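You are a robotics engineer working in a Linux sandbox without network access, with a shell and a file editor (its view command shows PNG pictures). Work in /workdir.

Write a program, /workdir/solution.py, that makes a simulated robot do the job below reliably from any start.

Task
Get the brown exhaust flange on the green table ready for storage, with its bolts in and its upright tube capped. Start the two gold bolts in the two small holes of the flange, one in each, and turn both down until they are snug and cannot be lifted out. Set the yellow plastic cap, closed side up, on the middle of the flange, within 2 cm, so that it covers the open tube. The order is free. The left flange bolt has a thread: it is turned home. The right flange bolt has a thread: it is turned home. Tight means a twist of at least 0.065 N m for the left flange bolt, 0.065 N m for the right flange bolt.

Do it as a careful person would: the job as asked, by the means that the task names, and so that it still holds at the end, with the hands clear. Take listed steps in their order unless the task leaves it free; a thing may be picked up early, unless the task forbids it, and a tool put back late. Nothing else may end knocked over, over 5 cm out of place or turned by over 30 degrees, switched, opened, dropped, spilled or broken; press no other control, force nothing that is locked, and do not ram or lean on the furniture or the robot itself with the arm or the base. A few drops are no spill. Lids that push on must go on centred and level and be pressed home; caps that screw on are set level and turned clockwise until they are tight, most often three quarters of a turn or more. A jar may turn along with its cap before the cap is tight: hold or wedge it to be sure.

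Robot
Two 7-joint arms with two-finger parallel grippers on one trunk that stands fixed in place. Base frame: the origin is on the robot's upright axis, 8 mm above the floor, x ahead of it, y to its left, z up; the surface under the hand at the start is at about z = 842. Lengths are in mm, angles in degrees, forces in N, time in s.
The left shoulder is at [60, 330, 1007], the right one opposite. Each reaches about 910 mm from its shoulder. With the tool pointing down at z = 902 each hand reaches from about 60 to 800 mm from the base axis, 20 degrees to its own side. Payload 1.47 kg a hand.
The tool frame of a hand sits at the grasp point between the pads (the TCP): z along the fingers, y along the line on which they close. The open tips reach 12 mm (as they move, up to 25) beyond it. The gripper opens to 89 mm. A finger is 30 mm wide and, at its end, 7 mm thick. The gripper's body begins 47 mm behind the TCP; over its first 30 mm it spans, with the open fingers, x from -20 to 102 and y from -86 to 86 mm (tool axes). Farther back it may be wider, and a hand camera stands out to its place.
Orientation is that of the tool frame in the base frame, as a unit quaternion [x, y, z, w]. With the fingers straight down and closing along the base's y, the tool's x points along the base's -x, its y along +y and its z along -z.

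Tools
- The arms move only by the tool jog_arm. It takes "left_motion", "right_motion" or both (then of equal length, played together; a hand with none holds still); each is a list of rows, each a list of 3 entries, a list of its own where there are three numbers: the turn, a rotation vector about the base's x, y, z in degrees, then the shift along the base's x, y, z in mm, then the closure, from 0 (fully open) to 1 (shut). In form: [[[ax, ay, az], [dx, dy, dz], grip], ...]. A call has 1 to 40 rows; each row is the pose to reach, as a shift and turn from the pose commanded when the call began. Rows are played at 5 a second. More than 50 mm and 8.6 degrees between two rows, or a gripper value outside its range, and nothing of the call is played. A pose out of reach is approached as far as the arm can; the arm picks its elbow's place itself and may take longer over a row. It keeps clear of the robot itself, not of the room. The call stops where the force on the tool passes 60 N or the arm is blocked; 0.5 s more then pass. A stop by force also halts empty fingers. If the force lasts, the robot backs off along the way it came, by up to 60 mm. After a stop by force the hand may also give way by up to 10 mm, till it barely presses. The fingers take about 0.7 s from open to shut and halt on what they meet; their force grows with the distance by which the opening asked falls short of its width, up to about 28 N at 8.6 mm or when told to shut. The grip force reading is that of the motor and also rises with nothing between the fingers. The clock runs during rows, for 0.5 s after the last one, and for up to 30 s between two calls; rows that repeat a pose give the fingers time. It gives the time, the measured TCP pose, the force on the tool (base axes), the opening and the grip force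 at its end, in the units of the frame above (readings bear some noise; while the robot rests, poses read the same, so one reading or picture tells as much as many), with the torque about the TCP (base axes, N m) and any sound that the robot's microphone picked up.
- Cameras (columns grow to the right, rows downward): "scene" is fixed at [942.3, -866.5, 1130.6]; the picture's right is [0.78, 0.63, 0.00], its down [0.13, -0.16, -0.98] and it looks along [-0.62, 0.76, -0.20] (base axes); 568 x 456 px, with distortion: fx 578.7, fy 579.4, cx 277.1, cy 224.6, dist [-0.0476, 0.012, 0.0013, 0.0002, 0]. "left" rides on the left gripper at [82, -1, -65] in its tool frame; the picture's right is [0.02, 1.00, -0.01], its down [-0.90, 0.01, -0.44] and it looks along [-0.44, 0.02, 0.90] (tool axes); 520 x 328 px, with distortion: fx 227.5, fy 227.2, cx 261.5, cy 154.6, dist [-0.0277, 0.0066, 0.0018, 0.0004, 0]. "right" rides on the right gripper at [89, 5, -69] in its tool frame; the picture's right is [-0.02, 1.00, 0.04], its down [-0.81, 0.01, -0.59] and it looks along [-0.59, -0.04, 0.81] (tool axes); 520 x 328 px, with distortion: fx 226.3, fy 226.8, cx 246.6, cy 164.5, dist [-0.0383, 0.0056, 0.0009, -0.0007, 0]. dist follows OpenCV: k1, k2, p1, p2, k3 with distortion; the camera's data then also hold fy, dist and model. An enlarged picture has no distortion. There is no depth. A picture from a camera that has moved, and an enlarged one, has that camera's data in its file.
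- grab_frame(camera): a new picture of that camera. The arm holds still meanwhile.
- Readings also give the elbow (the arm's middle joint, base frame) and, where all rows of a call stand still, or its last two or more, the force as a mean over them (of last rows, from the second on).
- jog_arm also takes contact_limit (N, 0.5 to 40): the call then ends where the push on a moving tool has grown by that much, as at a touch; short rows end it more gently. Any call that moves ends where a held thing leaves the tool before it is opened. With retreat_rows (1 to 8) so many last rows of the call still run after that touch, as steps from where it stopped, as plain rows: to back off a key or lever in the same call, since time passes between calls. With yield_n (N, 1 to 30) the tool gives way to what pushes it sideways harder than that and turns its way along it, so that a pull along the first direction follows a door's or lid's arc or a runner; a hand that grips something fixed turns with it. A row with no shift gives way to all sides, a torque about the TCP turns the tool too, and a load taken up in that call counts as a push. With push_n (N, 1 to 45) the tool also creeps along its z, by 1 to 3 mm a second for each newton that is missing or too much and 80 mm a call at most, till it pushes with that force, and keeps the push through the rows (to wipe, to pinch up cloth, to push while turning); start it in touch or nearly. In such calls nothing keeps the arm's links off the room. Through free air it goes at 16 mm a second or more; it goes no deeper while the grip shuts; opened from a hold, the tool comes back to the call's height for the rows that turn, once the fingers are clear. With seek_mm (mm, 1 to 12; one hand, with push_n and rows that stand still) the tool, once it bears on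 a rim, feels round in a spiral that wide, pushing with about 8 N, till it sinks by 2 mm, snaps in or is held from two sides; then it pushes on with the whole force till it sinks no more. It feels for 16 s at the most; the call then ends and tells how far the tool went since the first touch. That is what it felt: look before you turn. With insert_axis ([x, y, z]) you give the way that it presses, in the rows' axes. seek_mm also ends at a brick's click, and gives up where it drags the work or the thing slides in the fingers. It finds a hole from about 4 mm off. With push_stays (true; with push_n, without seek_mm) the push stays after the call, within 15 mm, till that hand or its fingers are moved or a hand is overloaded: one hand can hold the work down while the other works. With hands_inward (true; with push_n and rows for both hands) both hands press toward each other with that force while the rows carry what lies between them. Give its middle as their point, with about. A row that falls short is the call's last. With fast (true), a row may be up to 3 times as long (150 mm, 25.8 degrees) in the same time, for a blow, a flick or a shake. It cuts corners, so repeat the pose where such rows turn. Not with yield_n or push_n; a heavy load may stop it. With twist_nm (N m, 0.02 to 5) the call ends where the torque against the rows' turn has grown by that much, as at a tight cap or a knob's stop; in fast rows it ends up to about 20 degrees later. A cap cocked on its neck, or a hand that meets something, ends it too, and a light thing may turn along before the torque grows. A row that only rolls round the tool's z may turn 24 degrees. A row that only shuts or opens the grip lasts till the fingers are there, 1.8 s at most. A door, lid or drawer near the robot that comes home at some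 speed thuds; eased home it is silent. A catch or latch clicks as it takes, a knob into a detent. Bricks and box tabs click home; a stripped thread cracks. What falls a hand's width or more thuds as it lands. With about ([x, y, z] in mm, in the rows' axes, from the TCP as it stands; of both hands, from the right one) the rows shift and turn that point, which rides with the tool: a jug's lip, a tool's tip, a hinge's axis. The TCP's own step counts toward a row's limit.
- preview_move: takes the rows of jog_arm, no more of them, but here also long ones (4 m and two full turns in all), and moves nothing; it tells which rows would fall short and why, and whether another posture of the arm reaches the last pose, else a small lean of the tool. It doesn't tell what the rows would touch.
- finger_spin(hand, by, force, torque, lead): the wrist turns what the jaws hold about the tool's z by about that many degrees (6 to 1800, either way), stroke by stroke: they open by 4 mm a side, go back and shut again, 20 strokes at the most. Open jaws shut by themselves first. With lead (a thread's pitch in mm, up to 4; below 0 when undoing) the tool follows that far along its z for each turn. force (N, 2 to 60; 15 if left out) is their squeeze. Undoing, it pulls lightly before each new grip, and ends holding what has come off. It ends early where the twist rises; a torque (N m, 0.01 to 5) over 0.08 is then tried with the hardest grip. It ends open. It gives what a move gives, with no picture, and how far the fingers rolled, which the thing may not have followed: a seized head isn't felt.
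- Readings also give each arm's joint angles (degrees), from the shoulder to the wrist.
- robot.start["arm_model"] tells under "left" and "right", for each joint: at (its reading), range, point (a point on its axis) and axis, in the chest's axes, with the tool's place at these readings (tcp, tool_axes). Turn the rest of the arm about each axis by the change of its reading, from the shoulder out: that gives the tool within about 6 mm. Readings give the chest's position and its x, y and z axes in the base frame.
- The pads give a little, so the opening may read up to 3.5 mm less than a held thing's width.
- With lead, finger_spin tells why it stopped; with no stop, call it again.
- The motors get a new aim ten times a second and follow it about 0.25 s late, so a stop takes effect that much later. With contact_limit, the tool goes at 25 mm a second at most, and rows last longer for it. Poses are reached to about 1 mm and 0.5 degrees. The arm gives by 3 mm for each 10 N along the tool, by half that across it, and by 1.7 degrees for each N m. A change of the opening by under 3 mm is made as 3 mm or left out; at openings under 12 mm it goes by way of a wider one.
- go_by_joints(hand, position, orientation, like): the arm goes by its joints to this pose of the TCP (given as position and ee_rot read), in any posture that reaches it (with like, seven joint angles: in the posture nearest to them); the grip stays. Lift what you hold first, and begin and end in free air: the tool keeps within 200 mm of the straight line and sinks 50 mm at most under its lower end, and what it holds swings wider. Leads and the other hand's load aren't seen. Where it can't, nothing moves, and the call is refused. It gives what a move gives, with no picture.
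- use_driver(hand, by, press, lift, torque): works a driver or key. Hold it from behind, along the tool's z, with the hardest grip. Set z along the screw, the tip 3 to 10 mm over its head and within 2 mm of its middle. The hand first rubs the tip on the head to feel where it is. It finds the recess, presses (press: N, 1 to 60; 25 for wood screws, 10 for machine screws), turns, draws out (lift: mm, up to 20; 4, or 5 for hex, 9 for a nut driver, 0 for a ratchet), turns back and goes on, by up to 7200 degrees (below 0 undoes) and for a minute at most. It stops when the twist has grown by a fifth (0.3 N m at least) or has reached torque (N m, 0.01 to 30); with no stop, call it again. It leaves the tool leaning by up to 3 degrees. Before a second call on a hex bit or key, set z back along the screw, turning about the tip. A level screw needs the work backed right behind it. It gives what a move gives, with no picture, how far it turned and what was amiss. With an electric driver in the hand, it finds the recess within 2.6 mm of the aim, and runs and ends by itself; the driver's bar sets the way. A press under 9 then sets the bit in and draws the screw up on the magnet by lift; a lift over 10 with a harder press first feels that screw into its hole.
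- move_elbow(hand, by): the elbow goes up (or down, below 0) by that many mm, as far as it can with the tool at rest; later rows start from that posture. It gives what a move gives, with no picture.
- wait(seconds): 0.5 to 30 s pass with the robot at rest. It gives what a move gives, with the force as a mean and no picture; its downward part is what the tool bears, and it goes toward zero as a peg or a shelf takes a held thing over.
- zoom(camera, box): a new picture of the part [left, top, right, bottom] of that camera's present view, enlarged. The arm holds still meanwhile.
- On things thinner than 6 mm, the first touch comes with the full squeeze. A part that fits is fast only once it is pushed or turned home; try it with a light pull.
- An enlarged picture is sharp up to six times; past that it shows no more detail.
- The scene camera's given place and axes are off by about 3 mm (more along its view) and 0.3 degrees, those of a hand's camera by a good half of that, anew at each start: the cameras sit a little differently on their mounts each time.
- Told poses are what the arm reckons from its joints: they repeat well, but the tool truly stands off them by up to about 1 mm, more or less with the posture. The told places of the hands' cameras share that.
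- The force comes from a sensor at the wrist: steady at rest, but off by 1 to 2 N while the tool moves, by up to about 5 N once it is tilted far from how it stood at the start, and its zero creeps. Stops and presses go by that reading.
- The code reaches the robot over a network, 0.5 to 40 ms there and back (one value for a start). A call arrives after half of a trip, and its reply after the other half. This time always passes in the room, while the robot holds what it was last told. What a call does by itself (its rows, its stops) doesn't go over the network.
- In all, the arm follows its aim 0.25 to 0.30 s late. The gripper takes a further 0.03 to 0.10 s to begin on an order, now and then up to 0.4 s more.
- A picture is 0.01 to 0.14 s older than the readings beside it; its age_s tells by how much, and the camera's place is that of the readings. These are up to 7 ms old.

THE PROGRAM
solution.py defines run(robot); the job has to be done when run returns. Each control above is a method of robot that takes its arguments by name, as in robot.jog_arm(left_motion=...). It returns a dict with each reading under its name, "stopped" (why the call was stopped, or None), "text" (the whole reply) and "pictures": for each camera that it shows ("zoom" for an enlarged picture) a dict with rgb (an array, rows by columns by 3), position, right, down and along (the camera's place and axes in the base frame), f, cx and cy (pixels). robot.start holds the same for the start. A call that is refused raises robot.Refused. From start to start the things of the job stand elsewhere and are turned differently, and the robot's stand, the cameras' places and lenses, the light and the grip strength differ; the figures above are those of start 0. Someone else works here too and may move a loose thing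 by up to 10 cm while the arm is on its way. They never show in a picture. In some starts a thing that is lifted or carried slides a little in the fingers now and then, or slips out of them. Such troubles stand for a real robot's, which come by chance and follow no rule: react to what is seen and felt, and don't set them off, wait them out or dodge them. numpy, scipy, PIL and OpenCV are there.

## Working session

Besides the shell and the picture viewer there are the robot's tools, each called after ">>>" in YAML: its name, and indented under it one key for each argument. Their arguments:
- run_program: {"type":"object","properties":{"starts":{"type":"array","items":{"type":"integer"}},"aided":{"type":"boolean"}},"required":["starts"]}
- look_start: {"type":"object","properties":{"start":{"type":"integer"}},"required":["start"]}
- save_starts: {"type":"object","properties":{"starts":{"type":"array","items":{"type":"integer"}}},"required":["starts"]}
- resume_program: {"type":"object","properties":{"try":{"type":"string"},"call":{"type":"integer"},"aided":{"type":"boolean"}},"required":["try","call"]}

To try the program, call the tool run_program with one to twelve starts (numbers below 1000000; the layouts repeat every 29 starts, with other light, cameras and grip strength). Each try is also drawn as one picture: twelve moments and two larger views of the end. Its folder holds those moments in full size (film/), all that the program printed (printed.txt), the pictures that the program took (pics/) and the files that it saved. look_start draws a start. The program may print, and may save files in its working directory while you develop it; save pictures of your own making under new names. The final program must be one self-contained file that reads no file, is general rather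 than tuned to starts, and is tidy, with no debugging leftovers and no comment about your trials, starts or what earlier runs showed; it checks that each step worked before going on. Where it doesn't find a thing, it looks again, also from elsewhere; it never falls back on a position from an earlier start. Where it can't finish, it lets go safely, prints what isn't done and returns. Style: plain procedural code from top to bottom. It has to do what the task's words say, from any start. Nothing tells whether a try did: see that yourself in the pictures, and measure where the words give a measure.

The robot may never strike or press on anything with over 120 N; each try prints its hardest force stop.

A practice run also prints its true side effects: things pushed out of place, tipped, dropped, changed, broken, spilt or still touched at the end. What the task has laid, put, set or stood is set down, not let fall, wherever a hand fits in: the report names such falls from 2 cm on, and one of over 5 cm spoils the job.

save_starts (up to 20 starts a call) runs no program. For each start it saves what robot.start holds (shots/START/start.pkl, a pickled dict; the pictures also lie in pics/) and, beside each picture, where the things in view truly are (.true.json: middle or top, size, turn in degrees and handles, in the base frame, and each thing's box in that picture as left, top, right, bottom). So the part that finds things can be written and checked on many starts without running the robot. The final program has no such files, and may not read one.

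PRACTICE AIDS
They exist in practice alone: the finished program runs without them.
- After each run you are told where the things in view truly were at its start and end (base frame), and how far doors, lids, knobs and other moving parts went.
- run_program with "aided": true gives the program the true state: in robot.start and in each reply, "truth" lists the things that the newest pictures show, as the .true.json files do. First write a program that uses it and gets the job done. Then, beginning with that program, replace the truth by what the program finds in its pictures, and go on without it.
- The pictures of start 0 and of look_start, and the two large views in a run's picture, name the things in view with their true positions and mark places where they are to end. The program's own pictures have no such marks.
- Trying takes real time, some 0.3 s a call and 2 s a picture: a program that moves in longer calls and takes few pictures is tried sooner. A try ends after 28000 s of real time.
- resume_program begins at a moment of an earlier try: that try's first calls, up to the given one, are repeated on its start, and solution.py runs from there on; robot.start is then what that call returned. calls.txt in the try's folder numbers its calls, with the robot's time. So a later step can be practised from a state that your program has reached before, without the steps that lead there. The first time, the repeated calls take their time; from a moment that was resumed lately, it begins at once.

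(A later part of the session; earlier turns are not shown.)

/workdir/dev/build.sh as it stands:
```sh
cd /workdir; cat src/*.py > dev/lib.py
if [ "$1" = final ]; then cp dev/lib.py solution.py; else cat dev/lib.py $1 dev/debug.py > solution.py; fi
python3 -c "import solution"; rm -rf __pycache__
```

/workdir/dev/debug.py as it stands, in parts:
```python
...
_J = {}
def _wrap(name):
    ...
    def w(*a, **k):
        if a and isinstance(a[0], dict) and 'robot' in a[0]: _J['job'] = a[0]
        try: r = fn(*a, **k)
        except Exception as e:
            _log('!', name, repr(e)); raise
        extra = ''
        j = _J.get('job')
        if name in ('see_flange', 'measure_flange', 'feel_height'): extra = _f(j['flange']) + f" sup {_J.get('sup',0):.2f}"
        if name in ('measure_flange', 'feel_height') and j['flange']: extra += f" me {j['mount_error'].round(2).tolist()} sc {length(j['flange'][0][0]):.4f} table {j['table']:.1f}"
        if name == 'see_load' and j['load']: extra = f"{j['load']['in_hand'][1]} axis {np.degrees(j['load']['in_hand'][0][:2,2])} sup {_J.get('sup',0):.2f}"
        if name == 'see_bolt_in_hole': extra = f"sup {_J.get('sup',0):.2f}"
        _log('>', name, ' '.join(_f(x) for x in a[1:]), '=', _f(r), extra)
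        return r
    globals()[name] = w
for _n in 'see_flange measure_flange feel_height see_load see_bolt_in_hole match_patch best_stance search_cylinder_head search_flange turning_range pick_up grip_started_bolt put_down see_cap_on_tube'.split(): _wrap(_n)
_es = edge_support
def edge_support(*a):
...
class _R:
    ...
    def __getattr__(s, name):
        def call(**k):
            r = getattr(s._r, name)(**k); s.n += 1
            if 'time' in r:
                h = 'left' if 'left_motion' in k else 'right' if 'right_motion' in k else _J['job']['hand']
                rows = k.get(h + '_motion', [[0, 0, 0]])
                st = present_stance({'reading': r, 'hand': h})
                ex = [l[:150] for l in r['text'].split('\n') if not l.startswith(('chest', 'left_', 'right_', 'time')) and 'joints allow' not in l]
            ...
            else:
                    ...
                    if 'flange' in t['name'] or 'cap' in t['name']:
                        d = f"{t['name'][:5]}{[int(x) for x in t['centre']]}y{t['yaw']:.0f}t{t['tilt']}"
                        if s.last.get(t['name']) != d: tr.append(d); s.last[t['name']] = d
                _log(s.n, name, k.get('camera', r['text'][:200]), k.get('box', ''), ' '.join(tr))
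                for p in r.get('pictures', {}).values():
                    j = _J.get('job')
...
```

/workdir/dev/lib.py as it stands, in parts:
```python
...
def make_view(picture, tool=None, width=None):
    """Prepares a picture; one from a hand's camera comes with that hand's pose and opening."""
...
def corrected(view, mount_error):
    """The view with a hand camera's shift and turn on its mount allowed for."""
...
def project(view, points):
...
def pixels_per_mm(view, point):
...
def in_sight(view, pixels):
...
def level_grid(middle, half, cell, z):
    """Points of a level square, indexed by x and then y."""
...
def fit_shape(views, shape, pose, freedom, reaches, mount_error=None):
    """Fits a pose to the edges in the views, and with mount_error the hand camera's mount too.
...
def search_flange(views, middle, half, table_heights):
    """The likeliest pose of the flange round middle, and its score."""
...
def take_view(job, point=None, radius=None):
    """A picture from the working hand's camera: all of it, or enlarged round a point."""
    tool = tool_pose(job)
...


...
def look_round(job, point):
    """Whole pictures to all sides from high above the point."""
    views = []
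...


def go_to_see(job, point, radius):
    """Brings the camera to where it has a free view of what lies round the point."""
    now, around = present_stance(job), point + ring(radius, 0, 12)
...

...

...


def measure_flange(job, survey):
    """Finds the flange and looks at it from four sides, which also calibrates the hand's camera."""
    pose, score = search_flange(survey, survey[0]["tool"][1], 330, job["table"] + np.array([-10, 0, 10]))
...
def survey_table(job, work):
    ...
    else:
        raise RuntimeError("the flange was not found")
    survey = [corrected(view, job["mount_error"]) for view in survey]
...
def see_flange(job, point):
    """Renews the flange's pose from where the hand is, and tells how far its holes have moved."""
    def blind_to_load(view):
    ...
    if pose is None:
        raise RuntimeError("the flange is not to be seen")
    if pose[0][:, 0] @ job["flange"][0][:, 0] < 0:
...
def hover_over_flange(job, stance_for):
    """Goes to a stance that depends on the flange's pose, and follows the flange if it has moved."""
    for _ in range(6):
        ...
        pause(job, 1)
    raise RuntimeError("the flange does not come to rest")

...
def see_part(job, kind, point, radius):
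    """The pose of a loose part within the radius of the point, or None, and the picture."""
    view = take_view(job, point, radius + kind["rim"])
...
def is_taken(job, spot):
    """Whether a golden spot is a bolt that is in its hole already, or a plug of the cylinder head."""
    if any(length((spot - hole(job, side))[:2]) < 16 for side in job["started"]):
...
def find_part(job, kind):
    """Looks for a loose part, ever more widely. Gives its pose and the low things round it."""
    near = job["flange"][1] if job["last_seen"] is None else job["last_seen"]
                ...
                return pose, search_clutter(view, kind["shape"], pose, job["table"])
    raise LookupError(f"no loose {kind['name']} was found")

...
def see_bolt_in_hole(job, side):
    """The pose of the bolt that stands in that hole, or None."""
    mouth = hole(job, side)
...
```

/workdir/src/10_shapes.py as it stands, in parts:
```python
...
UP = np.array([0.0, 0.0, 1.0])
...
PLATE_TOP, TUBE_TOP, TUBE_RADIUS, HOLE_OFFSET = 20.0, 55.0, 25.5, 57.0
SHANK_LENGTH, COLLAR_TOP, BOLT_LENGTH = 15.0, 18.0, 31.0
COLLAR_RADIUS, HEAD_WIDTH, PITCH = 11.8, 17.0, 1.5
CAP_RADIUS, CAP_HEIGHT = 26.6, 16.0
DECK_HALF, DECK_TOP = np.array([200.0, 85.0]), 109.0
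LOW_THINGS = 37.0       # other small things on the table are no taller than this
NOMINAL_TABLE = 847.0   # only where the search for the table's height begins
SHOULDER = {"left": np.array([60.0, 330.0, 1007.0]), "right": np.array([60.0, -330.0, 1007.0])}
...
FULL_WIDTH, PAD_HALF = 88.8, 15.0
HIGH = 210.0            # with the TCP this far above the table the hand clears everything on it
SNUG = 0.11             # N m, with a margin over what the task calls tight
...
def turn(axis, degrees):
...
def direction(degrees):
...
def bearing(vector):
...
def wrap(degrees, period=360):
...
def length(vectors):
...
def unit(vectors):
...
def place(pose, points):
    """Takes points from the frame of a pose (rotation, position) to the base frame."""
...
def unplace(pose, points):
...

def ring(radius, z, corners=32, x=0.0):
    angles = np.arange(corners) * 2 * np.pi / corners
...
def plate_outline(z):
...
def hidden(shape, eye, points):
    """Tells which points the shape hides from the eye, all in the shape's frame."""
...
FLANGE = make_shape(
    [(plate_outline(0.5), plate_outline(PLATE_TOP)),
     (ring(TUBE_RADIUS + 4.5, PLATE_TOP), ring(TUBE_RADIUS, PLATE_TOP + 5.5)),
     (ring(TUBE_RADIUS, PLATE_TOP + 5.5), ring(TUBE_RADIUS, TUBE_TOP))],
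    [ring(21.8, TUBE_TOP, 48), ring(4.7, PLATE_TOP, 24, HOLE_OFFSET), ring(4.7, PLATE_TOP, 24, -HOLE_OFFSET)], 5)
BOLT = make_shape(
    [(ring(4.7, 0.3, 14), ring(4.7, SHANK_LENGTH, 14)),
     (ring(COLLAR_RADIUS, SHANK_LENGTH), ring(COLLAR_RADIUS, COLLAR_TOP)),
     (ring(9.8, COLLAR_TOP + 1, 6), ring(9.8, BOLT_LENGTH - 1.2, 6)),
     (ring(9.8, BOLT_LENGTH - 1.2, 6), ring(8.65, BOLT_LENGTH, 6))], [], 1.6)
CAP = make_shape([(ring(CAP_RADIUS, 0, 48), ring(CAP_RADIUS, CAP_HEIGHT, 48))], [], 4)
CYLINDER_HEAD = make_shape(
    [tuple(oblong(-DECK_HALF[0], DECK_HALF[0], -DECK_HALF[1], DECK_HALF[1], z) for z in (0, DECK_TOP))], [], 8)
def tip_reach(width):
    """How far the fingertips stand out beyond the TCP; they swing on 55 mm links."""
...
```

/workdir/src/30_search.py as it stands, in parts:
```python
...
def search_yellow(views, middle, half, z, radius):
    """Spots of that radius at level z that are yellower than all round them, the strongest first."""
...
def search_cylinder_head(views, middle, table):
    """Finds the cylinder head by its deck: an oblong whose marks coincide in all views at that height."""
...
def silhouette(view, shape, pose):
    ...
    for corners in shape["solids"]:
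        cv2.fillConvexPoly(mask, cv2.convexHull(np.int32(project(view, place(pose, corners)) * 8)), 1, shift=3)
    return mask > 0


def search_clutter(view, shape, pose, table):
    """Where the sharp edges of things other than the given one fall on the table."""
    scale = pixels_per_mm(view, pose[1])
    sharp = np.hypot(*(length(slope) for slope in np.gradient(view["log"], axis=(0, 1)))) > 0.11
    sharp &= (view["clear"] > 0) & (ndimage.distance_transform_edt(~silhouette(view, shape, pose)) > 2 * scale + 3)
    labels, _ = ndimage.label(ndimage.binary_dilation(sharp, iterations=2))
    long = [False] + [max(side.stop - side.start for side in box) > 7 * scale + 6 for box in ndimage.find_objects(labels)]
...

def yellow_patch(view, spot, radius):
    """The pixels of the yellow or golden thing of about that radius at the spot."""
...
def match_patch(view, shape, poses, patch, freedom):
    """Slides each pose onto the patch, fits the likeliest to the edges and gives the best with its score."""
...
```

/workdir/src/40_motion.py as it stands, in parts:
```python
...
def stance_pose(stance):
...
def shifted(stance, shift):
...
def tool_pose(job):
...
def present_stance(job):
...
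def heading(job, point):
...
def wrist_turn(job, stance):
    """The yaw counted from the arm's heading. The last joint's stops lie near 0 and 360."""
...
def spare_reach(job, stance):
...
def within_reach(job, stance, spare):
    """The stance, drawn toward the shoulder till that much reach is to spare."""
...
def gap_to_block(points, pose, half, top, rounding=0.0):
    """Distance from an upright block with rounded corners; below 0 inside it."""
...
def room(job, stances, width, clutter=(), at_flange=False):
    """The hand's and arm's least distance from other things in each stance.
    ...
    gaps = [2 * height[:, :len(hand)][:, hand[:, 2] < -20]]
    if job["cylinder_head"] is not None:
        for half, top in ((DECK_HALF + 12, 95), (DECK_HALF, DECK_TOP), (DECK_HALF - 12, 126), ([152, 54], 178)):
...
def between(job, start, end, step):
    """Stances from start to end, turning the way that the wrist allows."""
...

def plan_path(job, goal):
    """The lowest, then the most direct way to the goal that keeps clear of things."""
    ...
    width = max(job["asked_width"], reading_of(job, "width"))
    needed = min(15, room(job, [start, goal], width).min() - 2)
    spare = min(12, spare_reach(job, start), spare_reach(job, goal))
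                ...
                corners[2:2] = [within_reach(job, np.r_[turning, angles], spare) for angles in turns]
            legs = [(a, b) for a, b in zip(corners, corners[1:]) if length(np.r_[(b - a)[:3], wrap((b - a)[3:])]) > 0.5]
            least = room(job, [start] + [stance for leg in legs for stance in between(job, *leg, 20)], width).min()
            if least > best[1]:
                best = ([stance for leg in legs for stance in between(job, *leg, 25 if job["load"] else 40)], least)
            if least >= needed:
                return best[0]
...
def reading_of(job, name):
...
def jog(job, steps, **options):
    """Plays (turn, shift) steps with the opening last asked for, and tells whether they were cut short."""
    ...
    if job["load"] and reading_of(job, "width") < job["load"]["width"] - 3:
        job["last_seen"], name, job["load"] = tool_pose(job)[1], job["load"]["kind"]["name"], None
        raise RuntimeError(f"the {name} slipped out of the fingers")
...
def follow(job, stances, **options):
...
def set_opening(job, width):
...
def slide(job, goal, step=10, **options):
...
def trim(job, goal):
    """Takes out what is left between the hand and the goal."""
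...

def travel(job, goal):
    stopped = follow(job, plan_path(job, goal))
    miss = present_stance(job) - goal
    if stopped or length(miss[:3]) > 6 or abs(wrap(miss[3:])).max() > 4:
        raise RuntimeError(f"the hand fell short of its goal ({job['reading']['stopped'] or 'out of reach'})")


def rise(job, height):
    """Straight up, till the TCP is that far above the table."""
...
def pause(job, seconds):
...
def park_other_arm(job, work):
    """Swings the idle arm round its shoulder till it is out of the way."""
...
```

View /workdir/dev/v.png

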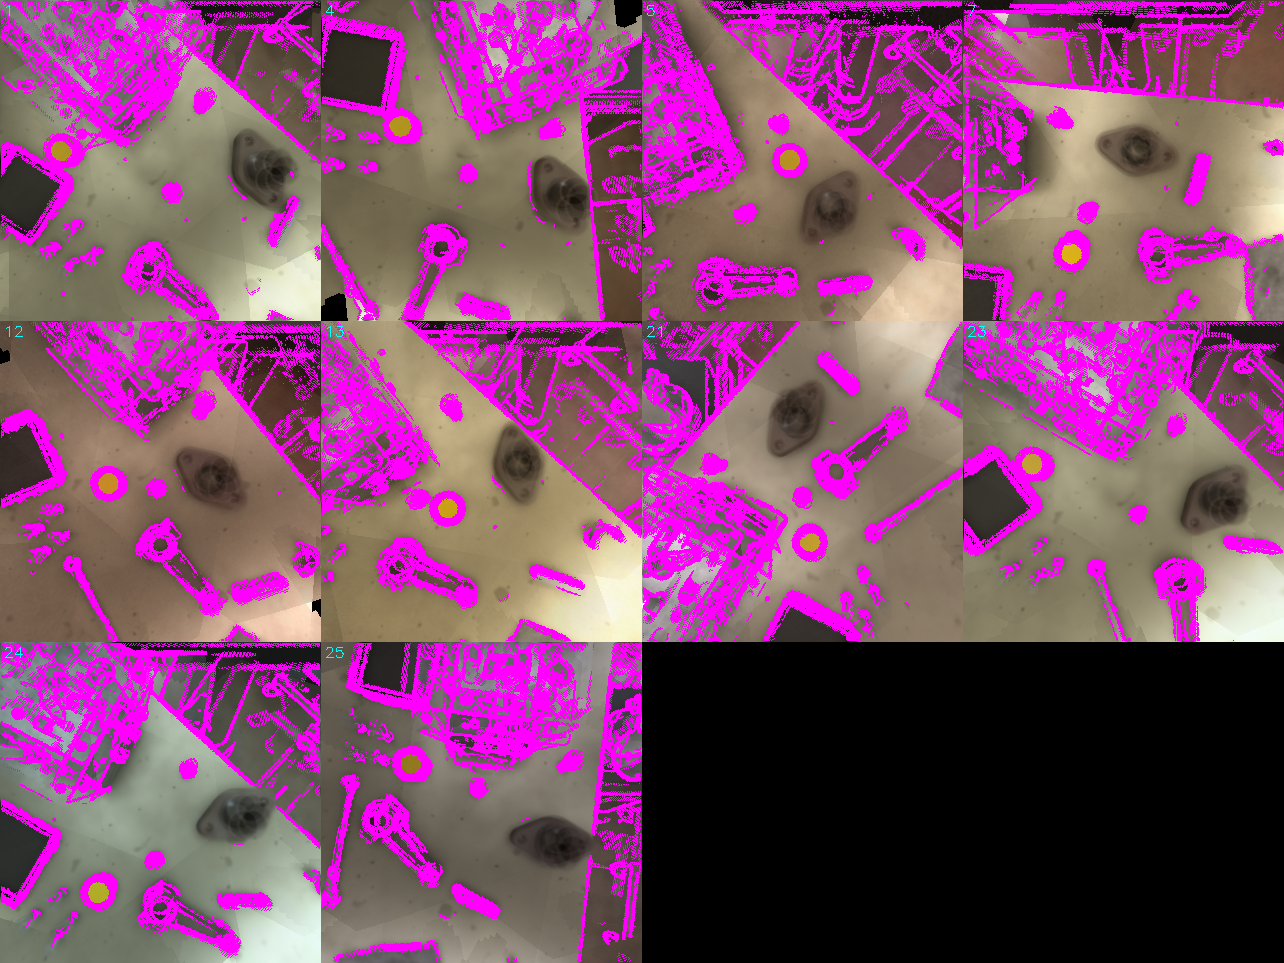

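```bash
cd /workdir && cp -r src dev/src_v1 && python3 - <<'EOF'
import re
def sub(path, old, new):
    s=open(path).read(); assert s.count(old)==1,(path,old,s.count(old)); open(path,'w').write(s.replace(old,new))
sub('src/10_shapes.py','''def ring(radius''','''def compose(outer, inner):
    return outer[0] @ inner[0], place(outer, inner[1])


def relative(outer, pose):
    return outer[0].T @ pose[0], unplace(outer, pose[1])


def ring(radius''')

# --- motion
sub('src/40_motion.py','''def plan_path(job, goal):''','''def way_through(job, corners, step, spare):
    """Stances along the corners, each of them within reach."""
    def filled(stances, step):
        legs = [(a, b) for a, b in zip(stances, stances[1:]) if length(np.r_[(b - a)[:3], wrap((b - a)[3:])]) > 0.2]
        return [stance for leg in legs for stance in between(job, *leg, step)] or stances[-1:]

    return filled(corners[:1] + [within_reach(job, stance, spare) for stance in filled(corners, step)], 45)


def plan_path(job, goal):''')
sub('src/40_motion.py','''            legs = [(a, b) for a, b in zip(corners, corners[1:]) if length(np.r_[(b - a)[:3], wrap((b - a)[3:])]) > 0.5]
            least = room(job, [start] + [stance for leg in legs for stance in between(job, *leg, 20)], width).min()
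            if least > best[1]:
                best = ([stance for leg in legs for stance in between(job, *leg, 25 if job["load"] else 40)], least)
''','''            least = room(job, way_through(job, corners, 20, spare), width, clutter).min()
            if least > best[1]:
                best = (way_through(job, corners, 25 if job["load"] else 40, spare), least)
''')
sub('src/40_motion.py','def plan_path(job, goal):','def plan_path(job, goal, clutter):')
sub('src/40_motion.py','room(job, [start, goal], width).min()','room(job, [start, goal], width, clutter).min()')
sub('src/40_motion.py','''def travel(job, goal):
    stopped = follow(job, plan_path(job, goal))''','''def travel(job, goal, clutter=()):
    stopped = follow(job, plan_path(job, goal, clutter))''')

# --- search
sub('src/30_search.py','''def search_clutter(view, shape, pose, table):
    """Where the sharp edges of things other than the given one fall on the table."""
    scale = pixels_per_mm(view, pose[1])
    sharp = np.hypot(*(length(slope) for slope in np.gradient(view["log"], axis=(0, 1)))) > 0.11
    sharp &= (view["clear"] > 0) & (ndimage.distance_transform_edt(~silhouette(view, shape, pose)) > 2 * scale + 3)
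''','''def search_clutter(view, known, table):
    """Where the sharp edges of things other than the known ones (shape and pose) fall on the table."""
    scale = view["focal"][0] / (view["pose"][1][2] - table)
    covered = np.any([silhouette(view, *thing) for thing in known], 0)
    sharp = np.hypot(*(length(slope) for slope in np.gradient(view["log"], axis=(0, 1)))) > 0.11
    sharp &= (view["clear"] > 0) & ~ndimage.binary_dilation(covered, np.ones((3, 3)), int(2 * scale + 3))
''')
sub('src/30_search.py','''        cv2.fillConvexPoly(mask, cv2.convexHull(np.int32(project(view, place(pose, corners)) * 8)), 1, shift=3)
''','''        if unplace(view["pose"], place(pose, corners))[:, 2].min() > 0:
            cv2.fillConvexPoly(mask, cv2.convexHull(np.int32(project(view, place(pose, corners)) * 8)), 1, shift=3)
''')
sub('src/30_search.py','''def yellow_patch(''','''def search_bare_table(views, middle, clutter):
    """Points of the table that no edge parts from middle, and how far the nearest edge is from each."""
    grid = level_grid(middle, 330, 10, middle[2])
    space = cKDTree(clutter[:, :2]).query(grid[..., :2])[0]
    seen = np.any([in_sight(view, project(view, grid)) for view in views], 0)
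    patches, _ = ndimage.label(seen & (space > 22))
    if not patches.any():
        return []
    own = patches == patches[patches > 0][length(grid - middle)[patches > 0].argmin()]
    return list(zip(grid[own], space[own]))


def yellow_patch(''')
EOF
cat > src/50_looking.py <<'EOF'
# ---------------------------------------------------------------- looking

# The loose parts: the height of the middle, the radius of the rim there, the radius
# that looks yellow, and the tilt at which the part lies on its side.
GOLD_BOLT = {"name": "bolt", "shape": BOLT, "middle": 16.5, "rim": COLLAR_RADIUS, "spot": 10, "lying": 99}
YELLOW_CAP = {"name": "cap", "shape": CAP, "middle": 8.0, "rim": CAP_RADIUS, "spot": 22, "lying": 90}
GOOD_MATCH = 0.74


def middle_of(kind, pose):
    return place(pose, kind["middle"] * UP)


def tilt_of(pose):
    return np.degrees(np.arccos(np.clip(unit(pose[0][:, 2])[2], -1, 1)))


def resting_height(kind, tilt):
    """How high the part's middle is when it touches the ground at that tilt."""
    return -((kind["shape"]["points"] - kind["middle"] * UP) @ turn("y", tilt)[2]).min()


def hole(job, side):
    return place(job["flange"], [side * HOLE_OFFSET, 0, PLATE_TOP])


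def lens_at(job, tool):
    return dict(job["lens"], pose=compose(tool, job["mount"]))


def load_pose(job):
    return compose(tool_pose(job), job["load"]["in_hand"])


def take_view(job, point=None, radius=None):
    """A picture from the working hand's camera: all of it, or enlarged round a point."""
    tool = tool_pose(job)
    if point is None:
        picture = job["robot"].grab_frame(camera=job["hand"])["pictures"][job["hand"]]
    else:
        lens = lens_at(job, tool)
        size = np.array(lens["clear"].shape[::-1])
        half = np.minimum(max(radius * pixels_per_mm(lens, point), 26) * size / size[1], size / 2)
        middle = np.clip(project(lens, point), half, size - half)
        box = [int(edge) for edge in np.r_[middle - half, middle + half]]
        picture = job["robot"].zoom(camera=job["hand"], box=box)["pictures"]["zoom"]
    return corrected(make_view(picture, tool, reading_of(job, "width")), job["mount_error"])


def scene_view(job):
    return make_view(job["robot"].grab_frame(camera="scene")["pictures"]["scene"])


def nearest_end_first(job, wrist_turns):
    return wrist_turns if wrist_turn(job, present_stance(job)) < 180 else wrist_turns[::-1]


def held_back(stance):
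    """The stance, moved so that a load in a leaning hand no longer hides what lies under it."""
    return shifted(stance, 2.2 * max(stance[4] - 5, 0) * direction(stance[3]))


def overhead(job, point, wrist, height=HIGH):
    lean = present_stance(job)[4] if job["load"] else 0
    return within_reach(job, held_back(np.r_[point[:2], job["table"] + height, heading(job, point) + wrist, lean]), 25)


def look_round(job, point):
    """Whole pictures to all sides from high above the point."""
    views = []
    for wrist in nearest_end_first(job, range(30, 331, 60)):
        travel(job, overhead(job, point, wrist, HIGH + 30))
        views.append(take_view(job))
    return views


def go_to_see(job, point, radius):
    """Brings the camera to where it has a free view of what lies round the point."""
    now, around = present_stance(job), point + ring(radius, 0, 12)
    options = [overhead(job, point, wrist) for wrist in range(30, 331, 15)]

    def cost(stance):
        lens = lens_at(job, stance_pose(stance))
        unseen = ~in_sight(lens, project(lens, around))
        for shape, pose in ((CYLINDER_HEAD, job["cylinder_head"]), (FLANGE, job["flange"])):
            if pose is not None:
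                unseen |= hidden(shape, unplace(pose, lens["pose"][1]), unplace(pose, (point + around) / 2))
        return 1000 * unseen.mean() + abs(wrist_turn(job, stance) - wrist_turn(job, now))

    travel(job, min(options, key=cost))


def measure_flange(job, survey):
    """Finds the flange and looks at it from four sides, which also calibrates the hand's camera."""
    pose, score = search_flange(survey, survey[0]["tool"][1], 330, job["table"] + np.array([-10, 0, 10]))
    if score < 0.35:
        return False
    pose, error = fit_shape(survey, FLANGE, pose, [9, 9, 9, 0, 0, 9, 0], [5, 4, 3, 2, 1, 1], np.zeros(6))
    views = []
    for wrist, back in nearest_end_first(job, [(40, 0), (133, 70), (226, 0), (320, 70)]):
        travel(job, overhead(job, pose[1] - back * direction(heading(job, pose[1]) + wrist), wrist))
        pause(job, 0.5)
        views.append(take_view(job, pose[1] + 25 * UP, 85))
    pose, error = fit_shape(views + survey, FLANGE, pose, [9, 9, 9, 0.1, 0.1, 9, 0.02], [3, 2, 1, 0.5, 0.3, 0.3], error)
    if min(edge_support(corrected(view, error), FLANGE, pose) for view in views) < 0.55:
        return False
    job.update(flange=pose, table=pose[1][2], mount_error=error)
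    return True


def survey_table(job, work):
    """Finds the flange, the table's height and the cylinder head, and keeps the pictures."""
    for place_to_look in [work, work] + list(work + ring(200, 0, 4)):
        survey = look_round(job, place_to_look)
        if measure_flange(job, survey):
            break
    else:
        raise RuntimeError("the flange was not found")
    survey = [corrected(view, job["mount_error"]) for view in survey]
    head, score = search_cylinder_head(survey, survey[0]["tool"][1], job["table"])
    job["cylinder_head"] = head if score > 0.12 else None
    job["survey"] = survey


def see_flange(job, point):
    """Renews the flange's pose from where the hand is, and tells how far its holes have moved."""
    def blind_to_load(view):
        if job["load"]:
            covered = silhouette(view, job["load"]["kind"]["shape"], load_pose(job))
            view["clear"] = view["clear"] * ~ndimage.binary_dilation(covered, iterations=5)
        return view

    def fitted(view, pose):
        pose = fit_shape([view], FLANGE, pose, [5, 5, 0, 0, 0, 5, 0], [6, 4, 3, 2, 1, 0.5, 0.3])
        return pose if edge_support(view, FLANGE, pose) > 0.5 else None

    def searched(view):
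        return fitted(view, search_flange([view], job["flange"][1], 240, [job["table"]])[0] or job["flange"])

    before = [hole(job, side) for side in (1, -1)]
    view = blind_to_load(take_view(job, (point + job["flange"][1]) / 2, 65))
    pose = fitted(view, job["flange"]) or searched(view)
    for wrist in (None, 140, 220):
        if pose is None:
            if wrist:
                travel(job, overhead(job, job["flange"][1], wrist))
            pause(job, 1)
            pose = searched(blind_to_load(take_view(job)))
    if pose is None:
        raise RuntimeError("the flange is not to be seen")
    if pose[0][:, 0] @ job["flange"][0][:, 0] < 0:
        pose = (pose[0] @ turn("z", 180), pose[1])
    job["flange"] = pose
    return length(np.array([hole(job, side) for side in (1, -1)]) - before).max()


def hover_over_flange(job, stance_for):
    """Goes to a stance that depends on the flange's pose, and follows the flange if it has moved."""
    for _ in range(6):
        stance = stance_for()
        travel(job, stance)
        moved = see_flange(job, np.r_[stance[:2], job["table"] + TUBE_TOP])
        if moved < 2 and length(tool_pose(job)[1] - stance[:3]) < 6:
            return stance_for()
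    raise RuntimeError("the flange does not come to rest")


def floor_at(job, point):
    on_plate = cv2.pointPolygonTest(np.float32(plate_outline(0)[:, :2]), tuple(unplace(job["flange"], point)[:2]), False)
    return job["table"] + (PLATE_TOP if on_plate > 0 else 0)


def resting_poses(kind, foot):
    """The ways in which the part can rest at that point of the ground."""
    turns = [(yaw, tilt) for tilt in (0, 180) for yaw in range(0, 60, 20)]
    turns += [(yaw, kind["lying"]) for yaw in range(0, 360, 15)]
    return [(turn("ZY", angles), foot + resting_height(kind, angles[1]) * UP - kind["middle"] * turn("ZY", angles)[:, 2])
            for angles in turns if kind is GOLD_BOLT or angles[1] < 180]


def see_part(job, kind, point, radius):
    """The pose of a loose part within the radius of the point, or None, and the picture."""
    view = take_view(job, point, radius + kind["rim"])
    spots = search_yellow([view], point, radius + 40, point[2] + 4, kind["spot"])
    spots = [spot for spot, _ in spots if length((spot - point)[:2]) < radius + 10 and not is_taken(job, spot)]
    for spot in sorted(spots[:4], key=lambda spot: length(spot - point)):
        poses = resting_poses(kind, np.r_[spot[:2], floor_at(job, spot)])
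        freedom = [3, 3, 0, 0, 0, 15, 0.02 if kind is YELLOW_CAP else 0]
        pose, score = match_patch(view, kind["shape"], poses, yellow_patch(view, spot, kind["rim"]), freedom)
        if score > GOOD_MATCH:
            return pose, view
    return None, view


def is_taken(job, spot):
    """Whether a golden spot is a bolt that is in its hole already, or a plug of the cylinder head."""
    if any(length((spot - hole(job, side))[:2]) < 16 for side in job["started"]):
        return True
    return job["cylinder_head"] is not None and gap_to_block(spot, job["cylinder_head"], DECK_HALF, DECK_TOP) < 5


def clutter_round(job, views, kind, pose):
    known = [(kind["shape"], pose), (FLANGE, job["flange"])]
    return np.vstack([search_clutter(view, known, job["table"]) for view in views])


def find_part(job, kind):
    """Looks for a loose part, ever more widely. Gives its pose and the low things round it."""
    near = job["flange"][1] if job["last_seen"] is None else job["last_seen"]
    near = np.r_[near[:2], job["table"] + kind["middle"]]

    def from_above():
        go_to_see(job, near, 90)
        return [take_view(job)]

    sources = [from_above, lambda: [scene_view(job)], lambda: look_round(job, near)]
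    sources += [lambda offset=offset: look_round(job, near + offset) for offset in ring(180, 0, 3)]
    if job["last_seen"] is None:
        sources.insert(0, lambda: job["survey"])
    for source in sources:
        spots = search_yellow(source(), near, 460, near[2] + 4, kind["spot"])
        spots = [(spot - 4 * UP, score) for spot, score in spots if score > 0.18 and not is_taken(job, spot)]
        spots.sort(key=lambda entry: length(entry[0] - near) / 1500 - min(entry[1], 0.033 * kind["spot"]))
        for spot, _ in spots[:4]:
            go_to_see(job, spot, 50)
            pose, view = see_part(job, kind, spot, 40)
            if pose is not None:
                job["last_seen"] = middle_of(kind, pose)
                return pose, clutter_round(job, [view], kind, pose)
    raise LookupError(f"no loose {kind['name']} was found")


def see_load(job):
    """Renews how the held part sits in the fingers, between which it may have slid and tipped."""
    kind, (rotation, position) = job["load"]["kind"], job["load"]["in_hand"]
    view = take_view(job, middle_of(kind, load_pose(job)), kind["rim"] + 18)
    view["pose"] = relative(tool_pose(job), view["pose"])

    def fitted(x, z, tip):
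        middle = middle_of(kind, (rotation, position))
        pose = (turn("y", tip) @ rotation, middle + [x, 0, z] + turn("y", tip) @ (position - middle))
        pose = fit_shape([view], kind["shape"], pose, [1, 0.5, 0.6, 1, 2, 1, 0], [1.5, 1, 0.6, 0.3, 0.2])
        return pose, edge_support(view, kind["shape"], pose)

    pose, support = fitted(0, 0, 0)
    if support < 0.8:
        slides = [(x, z, tip) for x in range(-6, 7, 3) for z in range(-3, 10, 3) for tip in (-24, -12, 0, 12, 24)]
        pose, support = max((fitted(*slid) for slid in slides), key=lambda fit: fit[1])
    if support < 0.6:
        raise RuntimeError(f"the {kind['name']} is not to be made out in the fingers")
    job["load"]["in_hand"] = pose


def see_bolt_in_hole(job, side):
    """The pose of the bolt that stands in that hole, or None."""
    mouth = hole(job, side)
    view = take_view(job, mouth + 15 * UP, 28)
    poses = [(turn("z", yaw), mouth - depth * UP) for yaw in range(0, 60, 20) for depth in np.linspace(0, SHANK_LENGTH, 6)]
    fits = [fit_shape([view], BOLT, pose, [0.4, 0.4, 3, 0, 0, 15, 0], [2, 1.5, 1, 0.5, 0.3]) for pose in poses]
    pose = max(fits, key=lambda fit: edge_support(view, BOLT, fit))
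    return pose if edge_support(view, BOLT, pose) > 0.55 else None


def cap_is_on_tube(job):
    """Whether the cap is seen lying level on the middle of the tube's rim."""
    rim = place(job["flange"], TUBE_TOP * UP)
    view = take_view(job, rim, 50)
    patch = yellow_patch(view, rim + CAP_HEIGHT * UP, CAP_RADIUS)
    pose, score = match_patch(view, CAP, [(np.eye(3), rim)], patch, [3, 3, 0, 4, 4, 0, 0.02])
    return score > GOOD_MATCH and length(pose[1] - rim) < 6 and tilt_of(pose) < 8


EOF
cat > src/60_job.py <<'EOF'
# ---------------------------------------------------------------- choosing grasps

GRIP_OVER_COLLAR = 3.0
HEAD_GRIP = COLLAR_TOP + GRIP_OVER_COLLAR + tip_reach(HEAD_WIDTH)   # the TCP over the tip of a held bolt
REGRIP_WIDTH = 25.0     # passes the corners of a bolt's head and still misses the tube
OPEN_BY = 16.0          # how much wider than a part the fingers stand on their way to it and from it
LEANS = np.arange(-35, 66, 5)


def ranked(job, stances, width, clutter=(), at_flange=False):
    """The stances that will do, first those with the most room and reach and the least lean."""
    stances = [stance for stance in stances if abs(wrist_turn(job, stance) - 180) < 155 - 0.6 * abs(stance[4])
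               and spare_reach(job, shifted(stance, 30 * UP)) > 3]
    rooms = room(job, stances, width + OPEN_BY, clutter, at_flange) if stances else []
    merits = [min(gap, 24) + min(spare_reach(job, stance), 25) / 2 - abs(stance[4]) / 4
              - abs(wrist_turn(job, stance) - 180) * (0.01 + abs(stance[4]) / 1000) for stance, gap in zip(stances, rooms)]
    return [stances[i] for i in np.argsort(merits)[::-1] if rooms[i] >= 3]


def rim_width(kind, pose):
    return 2 * kind["rim"] * length(pose[0][0])


def rim_grasps(job, kind, pose, new_tilt):
    """Stances that pinch the part's rim so that it can be put down at the new tilt.

    The pads reach as far past the middle as the ground allows, both now and then.
    """
    tilt, middle, grasps = tilt_of(pose), middle_of(kind, pose), []
    heights = (middle[2] - floor_at(job, middle) - 1, resting_height(kind, new_tilt))
    offsets = np.arange(-9.0, 9.1)
    ways = [bearing(pose[0][:, 2])] if 10 < tilt < 170 else range(0, 360, 15)
    for sense in (1, -1) if tilt > 10 else (1,):
        for lean in LEANS:
            leans = np.array([lean, lean - sense * (tilt - new_tilt)])
            depths = np.min([(height - (PAD_HALF + np.sign(angle) * offsets) * abs(np.sin(angle))) / np.cos(angle)
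                             for angle, height in zip(np.radians(leans), heights)], 0).clip(None, 9)
            best = (depths - 0.05 * abs(offsets)).argmax()
            if depths[best] > 3 and LEANS[0] - 2 < leans[1] < LEANS[-1] + 2:
                in_hand = [offsets[best], 0, tip_reach(rim_width(kind, pose)) - depths[best]]
                grasps += [stance_holding(middle, way + 90 - 90 * sense, lean, in_hand) for way in ways]
    return grasps


def stance_holding(point, yaw, lean, in_hand):
    """The stance that brings a point given in the tool frame to the point given in the base frame."""
    stance = np.r_[point, yaw, lean]
    return shifted(stance, -stance_pose(stance)[0] @ in_hand)


def setting_stance(kind, in_hand, foot, tilt, yaw):
    """The stance in which the part, held as given, rests at that tilt on a point of the ground."""
    upright = np.degrees(np.arctan2(in_hand[0][0, 2], -in_hand[0][2, 2]))
    lean = min(wrap(upright + tilt), wrap(upright - tilt), key=lambda lean: abs(lean - LEANS.mean()))
    return stance_holding(foot + resting_height(kind, tilt) * UP, yaw, lean, middle_of(kind, in_hand))


def setting_stances(kind, in_hand, foot, tilt):
    return [setting_stance(kind, in_hand, foot, tilt, yaw) for yaw in range(0, 360, 15)]


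def capping_stances(job, in_hand):
    stances = setting_stances(YELLOW_CAP, in_hand, place(job["flange"], TUBE_TOP * UP), 0)
    return ranked(job, stances, 2 * CAP_RADIUS, at_flange=True)


def next_tilt(kind, pose):
    """A part that is upside down goes by way of its side."""
    return kind["lying"] if tilt_of(pose) > kind["lying"] + 8 else 0


def useful_grasps(job, kind, pose, clutter):
    """Grasps with which the part can be fitted, or, if it is not upright, be brought nearer to that."""
    if kind is GOLD_BOLT and tilt_of(pose) < 10:
        grasps = [np.r_[pose[1] + HEAD_GRIP * UP, bearing(pose[0][:, 0]) + yaw, 0] for yaw in range(0, 360, 60)]
        return ranked(job, grasps, HEAD_WIDTH, clutter)
    grasps = ranked(job, rim_grasps(job, kind, pose, next_tilt(kind, pose)), rim_width(kind, pose), clutter)
    if tilt_of(pose) < 10:
        return [grasp for grasp in grasps[:8] if capping_stances(job, relative(stance_pose(grasp), pose))]
    return grasps


def plan_rearranging(job, kind, pose, spots, clutter):
    """A grasp, a spot, a tilt and a yaw with which the part is put down better than it lies."""
    width = rim_width(kind, pose)
    tilts = [next_tilt(kind, pose), min((0, kind["lying"], 180), key=lambda tilt: abs(tilt - tilt_of(pose)))]
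    for tilt in sorted(set(tilts)):
        for grasp in ranked(job, rim_grasps(job, kind, pose, tilt), width, clutter)[:6]:
            in_hand = relative(stance_pose(grasp), pose)
            for spot in spots:
                for goal in ranked(job, setting_stances(kind, in_hand, spot, tilt), width, clutter):
                    if useful_grasps(job, kind, compose(stance_pose(goal), in_hand), clutter):
                        return grasp, spot, tilt, goal[3]
    raise LookupError(f"the {kind['name']} lies where the fingers cannot take it")


# ---------------------------------------------------------------- picking up and putting down

def take_hold(job, kind, pose, grasp, width, clutter):
    """Grips the part. It is looked at under and between the fingers, in case it has moved."""
    job["asked_width"] = width + OPEN_BY
    offset = grasp[:3] - middle_of(kind, pose)
    travel(job, shifted(grasp, 30 * UP), clutter)
    for tolerance in (4, 3):
        seen, _ = see_part(job, kind, middle_of(kind, pose), 14)
        if seen is None or length(middle_of(kind, seen) - middle_of(kind, pose)) > tolerance:
            raise RuntimeError(f"the {kind['name']} is no longer where it was")
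        pose, grasp = seen, np.r_[middle_of(kind, seen) + offset, grasp[3:]]
        if tool_pose(job)[1][2] > grasp[2] + 5:
            lower(job, grasp)
    trim(job, grasp)
    set_opening(job, width - 12)
    if not -3.5 < reading_of(job, "width") - width < 1.5:
        raise RuntimeError(f"the fingers did not close on the {kind['name']} as they should")
    job["load"] = {"kind": kind, "width": reading_of(job, "width"), "in_hand": relative(tool_pose(job), pose)}


def lower(job, goal):
    """Goes the last stretch to the goal, on which nothing should be met."""
    slide(job, goal, 5, contact_limit=5)
    if tool_pose(job)[1][2] > goal[2] + 2.5:
        raise RuntimeError("the hand met something on its way down")


def lift_load(job):
    lowest = place(load_pose(job), job["load"]["kind"]["shape"]["points"])[:, 2].min()
    rise(job, tool_pose(job)[1][2] - lowest + LOW_THINGS + 6)


def touch_down(job, seat):
    """Lowers the load till it is felt to rest, which should be in the given stance."""
    lower(job, shifted(seat, 5 * UP))
    trim(job, shifted(seat, 5 * UP))
    if not slide(job, shifted(seat, -6 * UP), 0.7, contact_limit=3):
        raise RuntimeError(f"the {job['load']['kind']['name']} met nothing where it should have come to rest")


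def let_go(job, margin=OPEN_BY):
    if job["load"]:
        job["last_seen"], job["load"] = middle_of(job["load"]["kind"], load_pose(job)), None
    set_opening(job, reading_of(job, "width") + margin)


def put_down(job, spot, tilt, yaw, clutter):
    def seat():
        return setting_stance(job["load"]["kind"], job["load"]["in_hand"], spot, tilt, yaw)

    travel(job, shifted(seat(), 20 * UP), clutter)
    see_load(job)
    touch_down(job, seat())
    let_go(job)
    rise(job, tool_pose(job)[1][2] - job["table"] + 50)


def roomy_spots(job, views, middle, clutter):
    """Some spots of bare table in easy reach, first those with the most space round them and a short way."""
    flange = place(job["flange"], FLANGE["points"])
    options = [(spot, min(space, 70) - length(spot - middle) / 10)
               for spot, space in search_bare_table(views, np.r_[middle[:2], job["table"]], np.vstack([clutter, flange]))
               if space > 36 and 30 < spare_reach(job, np.r_[spot + 90 * UP, 0, 0]) < 360]
    spots = []
    for spot, _ in sorted(options, key=lambda option: -option[1]):
        if len(spots) < 12 and all(length(spot - other) > 35 for other in spots):
            spots.append(spot)
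    return spots


def rearrange(job, kind, pose):
    """Moves a part that has fallen over, or stands too far off or too near other things."""
    views = look_round(job, pose[1])
    clutter = clutter_round(job, views, kind, pose)
    grasp, spot, tilt, yaw = plan_rearranging(job, kind, pose, roomy_spots(job, views, pose[1], clutter), clutter)
    take_hold(job, kind, pose, grasp, rim_width(kind, pose), clutter)
    job["load"]["bound_for"] = (spot, tilt, yaw, clutter)


def fetch(job, kind):
    """Ends with such a part held the way in which it is fitted."""
    for _ in range(6):
        if job["load"] and "bound_for" not in job["load"]:
            return
        if job["load"]:
            lift_load(job)
            put_down(job, *job["load"]["bound_for"])
        pose, clutter = find_part(job, kind)
        grasps = useful_grasps(job, kind, pose, clutter) if tilt_of(pose) < 10 else []
        if grasps:
            take_hold(job, kind, pose, grasps[0], HEAD_WIDTH if kind is GOLD_BOLT else rim_width(kind, pose), clutter)
        else:
            rearrange(job, kind, pose)
    raise RuntimeError(f"the {kind['name']} could not be brought to stand where it can be taken")


# ---------------------------------------------------------------- the bolts

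def turning_range(job, side):
    """The least and the greatest wrist turn between which the hand can turn a bolt in that hole."""
    top, turns = hole(job, side) + HEAD_GRIP * UP, np.arange(25, 336, 5)
    stances = [np.r_[top - SHANK_LENGTH * UP, heading(job, top) + wrist, 0] for wrist in turns]
    runs, _ = ndimage.label(room(job, stances, REGRIP_WIDTH, at_flange=True) > 10)
    turns = turns[runs == 1 + np.bincount(runs, minlength=2)[1:].argmax()]
    if len(turns) < 16 or spare_reach(job, np.r_[top + 25 * UP, 0, 0]) < 4:
        raise LookupError("the hand cannot turn a bolt in that hole")
    return turns[0], turns[-1]


def over_hole(job, side, share):
    """The stance that holds a bolt well over the hole, that share of the way through the turning range."""
    wrist = np.interp(share, (0, 1), turning_range(job, side))
    return np.r_[hole(job, side) + (HEAD_GRIP + 23) * UP, heading(job, hole(job, side)) + wrist, 0]


def feel_height(job):
    """Touches the flange's plate with the fingertips, which ties the camera's heights to the hand's."""
    side = min((1, -1), key=lambda side: length(hole(job, side) - SHOULDER[job["hand"]]))
    job["asked_width"] = HEAD_WIDTH
    touch = hover_over_flange(job, lambda: over_hole(job, side, 0.5))
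    touch[2] = hole(job, side)[2] + tip_reach(HEAD_WIDTH)
    lower(job, shifted(touch, 9 * UP))
    if not slide(job, shifted(touch, -9 * UP), 0.8, contact_limit=3):
        raise RuntimeError("the plate was not felt where it was seen")
    error = (tool_pose(job)[1][2] - touch[2]) * UP
    job["mount_error"] = job["mount_error"] + np.r_[error @ lens_at(job, tool_pose(job))["pose"][0], 0, 0, 0]
    job.update(table=job["table"] + error[2], flange=(job["flange"][0], job["flange"][1] + error))
    rise(job, 100)


def roll_steps(degrees, sink=0.0, pace=22):
    """Steps that turn the upright hand about its own axis."""
    count = max(1, int(np.ceil(abs(degrees) / pace)))
    return [(share * degrees * UP, -share * sink * UP) for share in np.arange(1, count + 1) / count]


def turn_left_over(job, side):
    """How far the hand can still turn clockwise at that hole."""
    return wrist_turn(job, present_stance(job)) - turning_range(job, side)[0]


def stand_on_hole(job, side):
    """Brings the tip of the held bolt down on the hole, unless it stands there already."""
    def seat():
        return setting_stance(GOLD_BOLT, job["load"]["in_hand"], hole(job, side), 0, present_stance(job)[3])

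    if length(load_pose(job)[1] - hole(job, side)) > 6:
        lift_load(job)
        hover_over_flange(job, lambda: over_hole(job, side, 1))
        see_load(job)
        lower(job, shifted(seat(), 5 * UP))
    if see_flange(job, hole(job, side)) > 3:
        raise RuntimeError("the hole is not where the bolt came down")
    if length(load_pose(job)[1] - hole(job, side)) > 1.3:
        touch_down(job, seat())


def catch_thread(job, side):
    """Turns the held bolt under a light push, and tells whether a pull then shows that the thread holds."""
    hanging = job["hanging"]
    jog(job, [(0 * UP, 0 * UP)] * 3, push_n=5)
    jog(job, roll_steps(-turn_left_over(job, side)), push_n=5, twist_nm=0.1)
    for _ in range(6):
        pull = hanging - reading_of(job, "force")[2]
        if pull > 1.2:
            jog(job, [(0 * UP, -0.3 * pull * UP)])
            return True
        jog(job, [(0 * UP, (0.7 - 0.3 * min(pull, 0)) * UP)] * 3)
    return False


def start_bolt(job, side):
    """Ends with a bolt caught in the thread. One that has slid in the fingers is gripped anew on the hole."""
    for _ in range(4):
        fetch(job, GOLD_BOLT)
        stand_on_hole(job, side)
        rotation, tip = job["load"]["in_hand"]
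        if length(tip[:2]) < 1.8 and length(rotation[:2, 2]) < np.radians(3.5):
            break
        let_go(job)
        rise(job, 110)
    if not catch_thread(job, side):
        raise RuntimeError("the thread did not catch")
    let_go(job, REGRIP_WIDTH - HEAD_WIDTH)
    job["started"].add(side)


def meet_started_bolt(job, side):
    """Brings the open fingers round the head of the bolt in that hole, and gives the bolt's pose."""
    job["asked_width"] = REGRIP_WIDTH
    if length(tool_pose(job)[1] - hole(job, side) - (HEAD_GRIP - 7) * UP) > 16:
        hover_over_flange(job, lambda: over_hole(job, side, 0.5))
    else:
        see_flange(job, hole(job, side))
    bolt = see_bolt_in_hole(job, side)
    if bolt is None:
        job["started"].discard(side)
        raise RuntimeError("the bolt is not in its hole")
    grip = np.r_[bolt[1] + HEAD_GRIP * UP, present_stance(job)[3], 0]
    lower(job, grip)
    trim(job, grip)
    return bolt


def turn_home(job, side):
    """Turns the bolt down stroke by stroke, slowly at the end, till its collar seats, and snugs it."""
    bolt = meet_started_bolt(job, side)
    gap = bolt[1][2] + SHANK_LENGTH - hole(job, side)[2]
    to_flats = bearing(bolt[0][:, 0]) - present_stance(job)[3]
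    for _ in range(80):
        back = turning_range(job, side)[1] + 5 - wrist_turn(job, present_stance(job))
        steps = roll_steps(back - (back - to_flats) % 60)
        if jog(job, steps + steps[-1:]):
            raise RuntimeError("the open hand met something as it turned back")
        idle, stroke = reading_of(job, "moment")[2], turn_left_over(job, side)
        set_opening(job, 0)
        if abs(reading_of(job, "width") - HEAD_WIDTH) > 1.8:
            raise RuntimeError("the fingers missed the flats of the bolt")
        steps = roll_steps(-stroke, PITCH * stroke / 360, 22 if gap > 2.5 else 8)
        if (jog(job, steps, twist_nm=0.06) or reading_of(job, "moment")[2] - idle > 0.06) and snug(job, side, idle):
            return
        set_opening(job, REGRIP_WIDTH)
        gap, to_flats = gap - PITCH * (stroke - turn_left_over(job, side)) / 360, 0
        if gap < -3:
            break
    raise RuntimeError("the bolt turns without getting tight")


def snug(job, side, idle):
    """Turns on in small steps and tells whether the twist came. Pressing keeps the flange from turning along."""
    pressed, twist = 0.0, 0.0
    for step in range(25):
        press = 1.2 if 8 <= step < 14 else 0.0
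        jog(job, [(-1.2 * UP, -press * UP)] + [(-2.4 * UP, -press * UP)] * 2)
        pressed, twist = pressed + press, reading_of(job, "moment")[2] - idle
        if (step and twist > SNUG) or (step > 2 and twist < 0.025) or turn_left_over(job, side) < -10:
            break
    jog(job, [(0 * UP, pressed * UP)])
    set_opening(job, REGRIP_WIDTH)
    return twist > SNUG


def fit_bolt(job, side):
    if side not in job["started"]:
        start_bolt(job, side)
    turn_home(job, side)
    rise(job, 90)
    see_flange(job, hole(job, side))
    bolt = see_bolt_in_hole(job, side)
    if bolt is None or bolt[1][2] + SHANK_LENGTH - hole(job, side)[2] > 1.5:
        raise RuntimeError("the bolt's collar is not down on the plate")


# ---------------------------------------------------------------- the cap

def fit_cap(job):
    def over_tube():
        stances = capping_stances(job, job["load"]["in_hand"])
        if not stances:
            raise LookupError("the hand cannot bring the cap to the tube")
        return held_back(shifted(stances[0], 15 * UP))

    fetch(job, YELLOW_CAP)
    lift_load(job)
    yaw = hover_over_flange(job, over_tube)[3]
    see_load(job)
    seat = setting_stance(YELLOW_CAP, job["load"]["in_hand"], place(job["flange"], TUBE_TOP * UP), 0, yaw)
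    slide(job, shifted(seat, 15 * UP), 20)
    touch_down(job, seat)
    let_go(job)
    rise(job, 135)
    see_flange(job, job["flange"][1] + TUBE_TOP * UP)
    if not cap_is_on_tube(job):
        raise RuntimeError("the cap does not lie level on the tube")


# ---------------------------------------------------------------- the job

def back_off(job):
    """After a setback: opens empty fingers a little and lifts the hand clear of the work."""
    if not job["load"] and job["asked_width"] < reading_of(job, "width") - 2:
        let_go(job, 8)
    rise(job, 95)
    pause(job, 1)


def attempt(job, what, step, tries):
    """Runs a step of the job, anew after each setback, and tells whether it got done."""
    for number in range(tries):
        try:
            if number:
                back_off(job)
            step()
            return True
        except (RuntimeError, job["robot"].Refused) as setback:
            print(f"{what}: {setback}")
        except LookupError as dead_end:
            print(f"{what}: {dead_end}")
            break
    return False


def begin(robot):
    """Finds roughly where the work is in the first pictures and picks the arm that reaches it best."""
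    job = {"robot": robot, "reading": robot.start, "asked_width": FULL_WIDTH, "mount_error": np.zeros(6),
           "table": NOMINAL_TABLE, "flange": None, "cylinder_head": None, "survey": [], "load": None,
           "last_seen": None, "started": set(), "hanging": 0.0}
    pictures = robot.start["pictures"]
    views = {hand: make_view(pictures[hand], tool_pose(dict(job, hand=hand)), FULL_WIDTH) for hand in SHOULDER}
    views["scene"] = make_view(pictures["scene"])
    flange, _ = search_flange(list(views.values()), [350, 0], 1000, NOMINAL_TABLE + np.array([-8, 0, 8]))
    caps = search_yellow(list(views.values()), flange[1], 420, flange[1][2] + 12, YELLOW_CAP["spot"])
    work = (flange[1] + (caps[0][0] if caps else flange[1])) / 2
    job["hand"] = min(SHOULDER, key=lambda hand: length((work + flange[1]) / 2 - SHOULDER[hand]))
    lens = make_view(pictures[job["hand"]], tool_pose(job), 0.0)
    job.update(lens=lens, mount=relative(lens["tool"], lens["told"]))
    return job, work


def run(robot):
    job, work = begin(robot)
    park_other_arm(job, work)
    attempt(job, "looking over the table", lambda: survey_table(job, work), 2)
    attempt(job, "feeling the height", lambda: feel_height(job), 4)
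    undone = []
    for what, step in (("first bolt", lambda: fit_bolt(job, 1)), ("second bolt", lambda: fit_bolt(job, -1)),
                       ("cap", lambda: fit_cap(job))):
        job["last_seen"] = None
        if not attempt(job, what, step, 8):
            undone.append(what)
            if job["load"]:
                break
    rise(job, HIGH)
    print("not done: " + ", ".join(undone) if undone else "done")
EOF
python3 - <<'EOF'
def sub(path, old, new):
    s=open(path).read(); assert s.count(old)==1,(path,old,s.count(old)); open(path,'w').write(s.replace(old,new))
sub('/workdir/src/40_motion.py','''or 'out of reach'})")
''','''or 'out of reach'})")
    job["hanging"] = reading_of(job, "force")[2]
''')
sub('/workdir/dev/debug.py',"see_load see_bolt_in_hole match_patch best_stance search_cylinder_head search_flange turning_range pick_up grip_started_bolt put_down see_cap_on_tube","park_other_arm see_load see_bolt_in_hole match_patch search_cylinder_head search_flange take_hold put_down cap_is_on_tube plan_rearranging roomy_spots catch_thread snug fit_bolt fit_cap")
sub('/workdir/dev/debug.py','''d = f"{t['name'][:5]}{[int(x) for x in t['centre']]}y{t['yaw']:.0f}t{t['tilt']}"
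''','''d = f"{t['name'][:5]}{[int(x) for x in t['centre']]}y{t['yaw']:.0f}t{t['tilt']}"
                        j = _J.get('job')
                        if j and j['load'] and j['load']['kind']['name'] in t['name'] and length(t['centre'] - tool_pose(j)[1]) < 50: d += f" inhand{unplace(tool_pose(j), t['centre'])}"
''')
EOF
sh dev/build.sh
```

```text
(no output)
```

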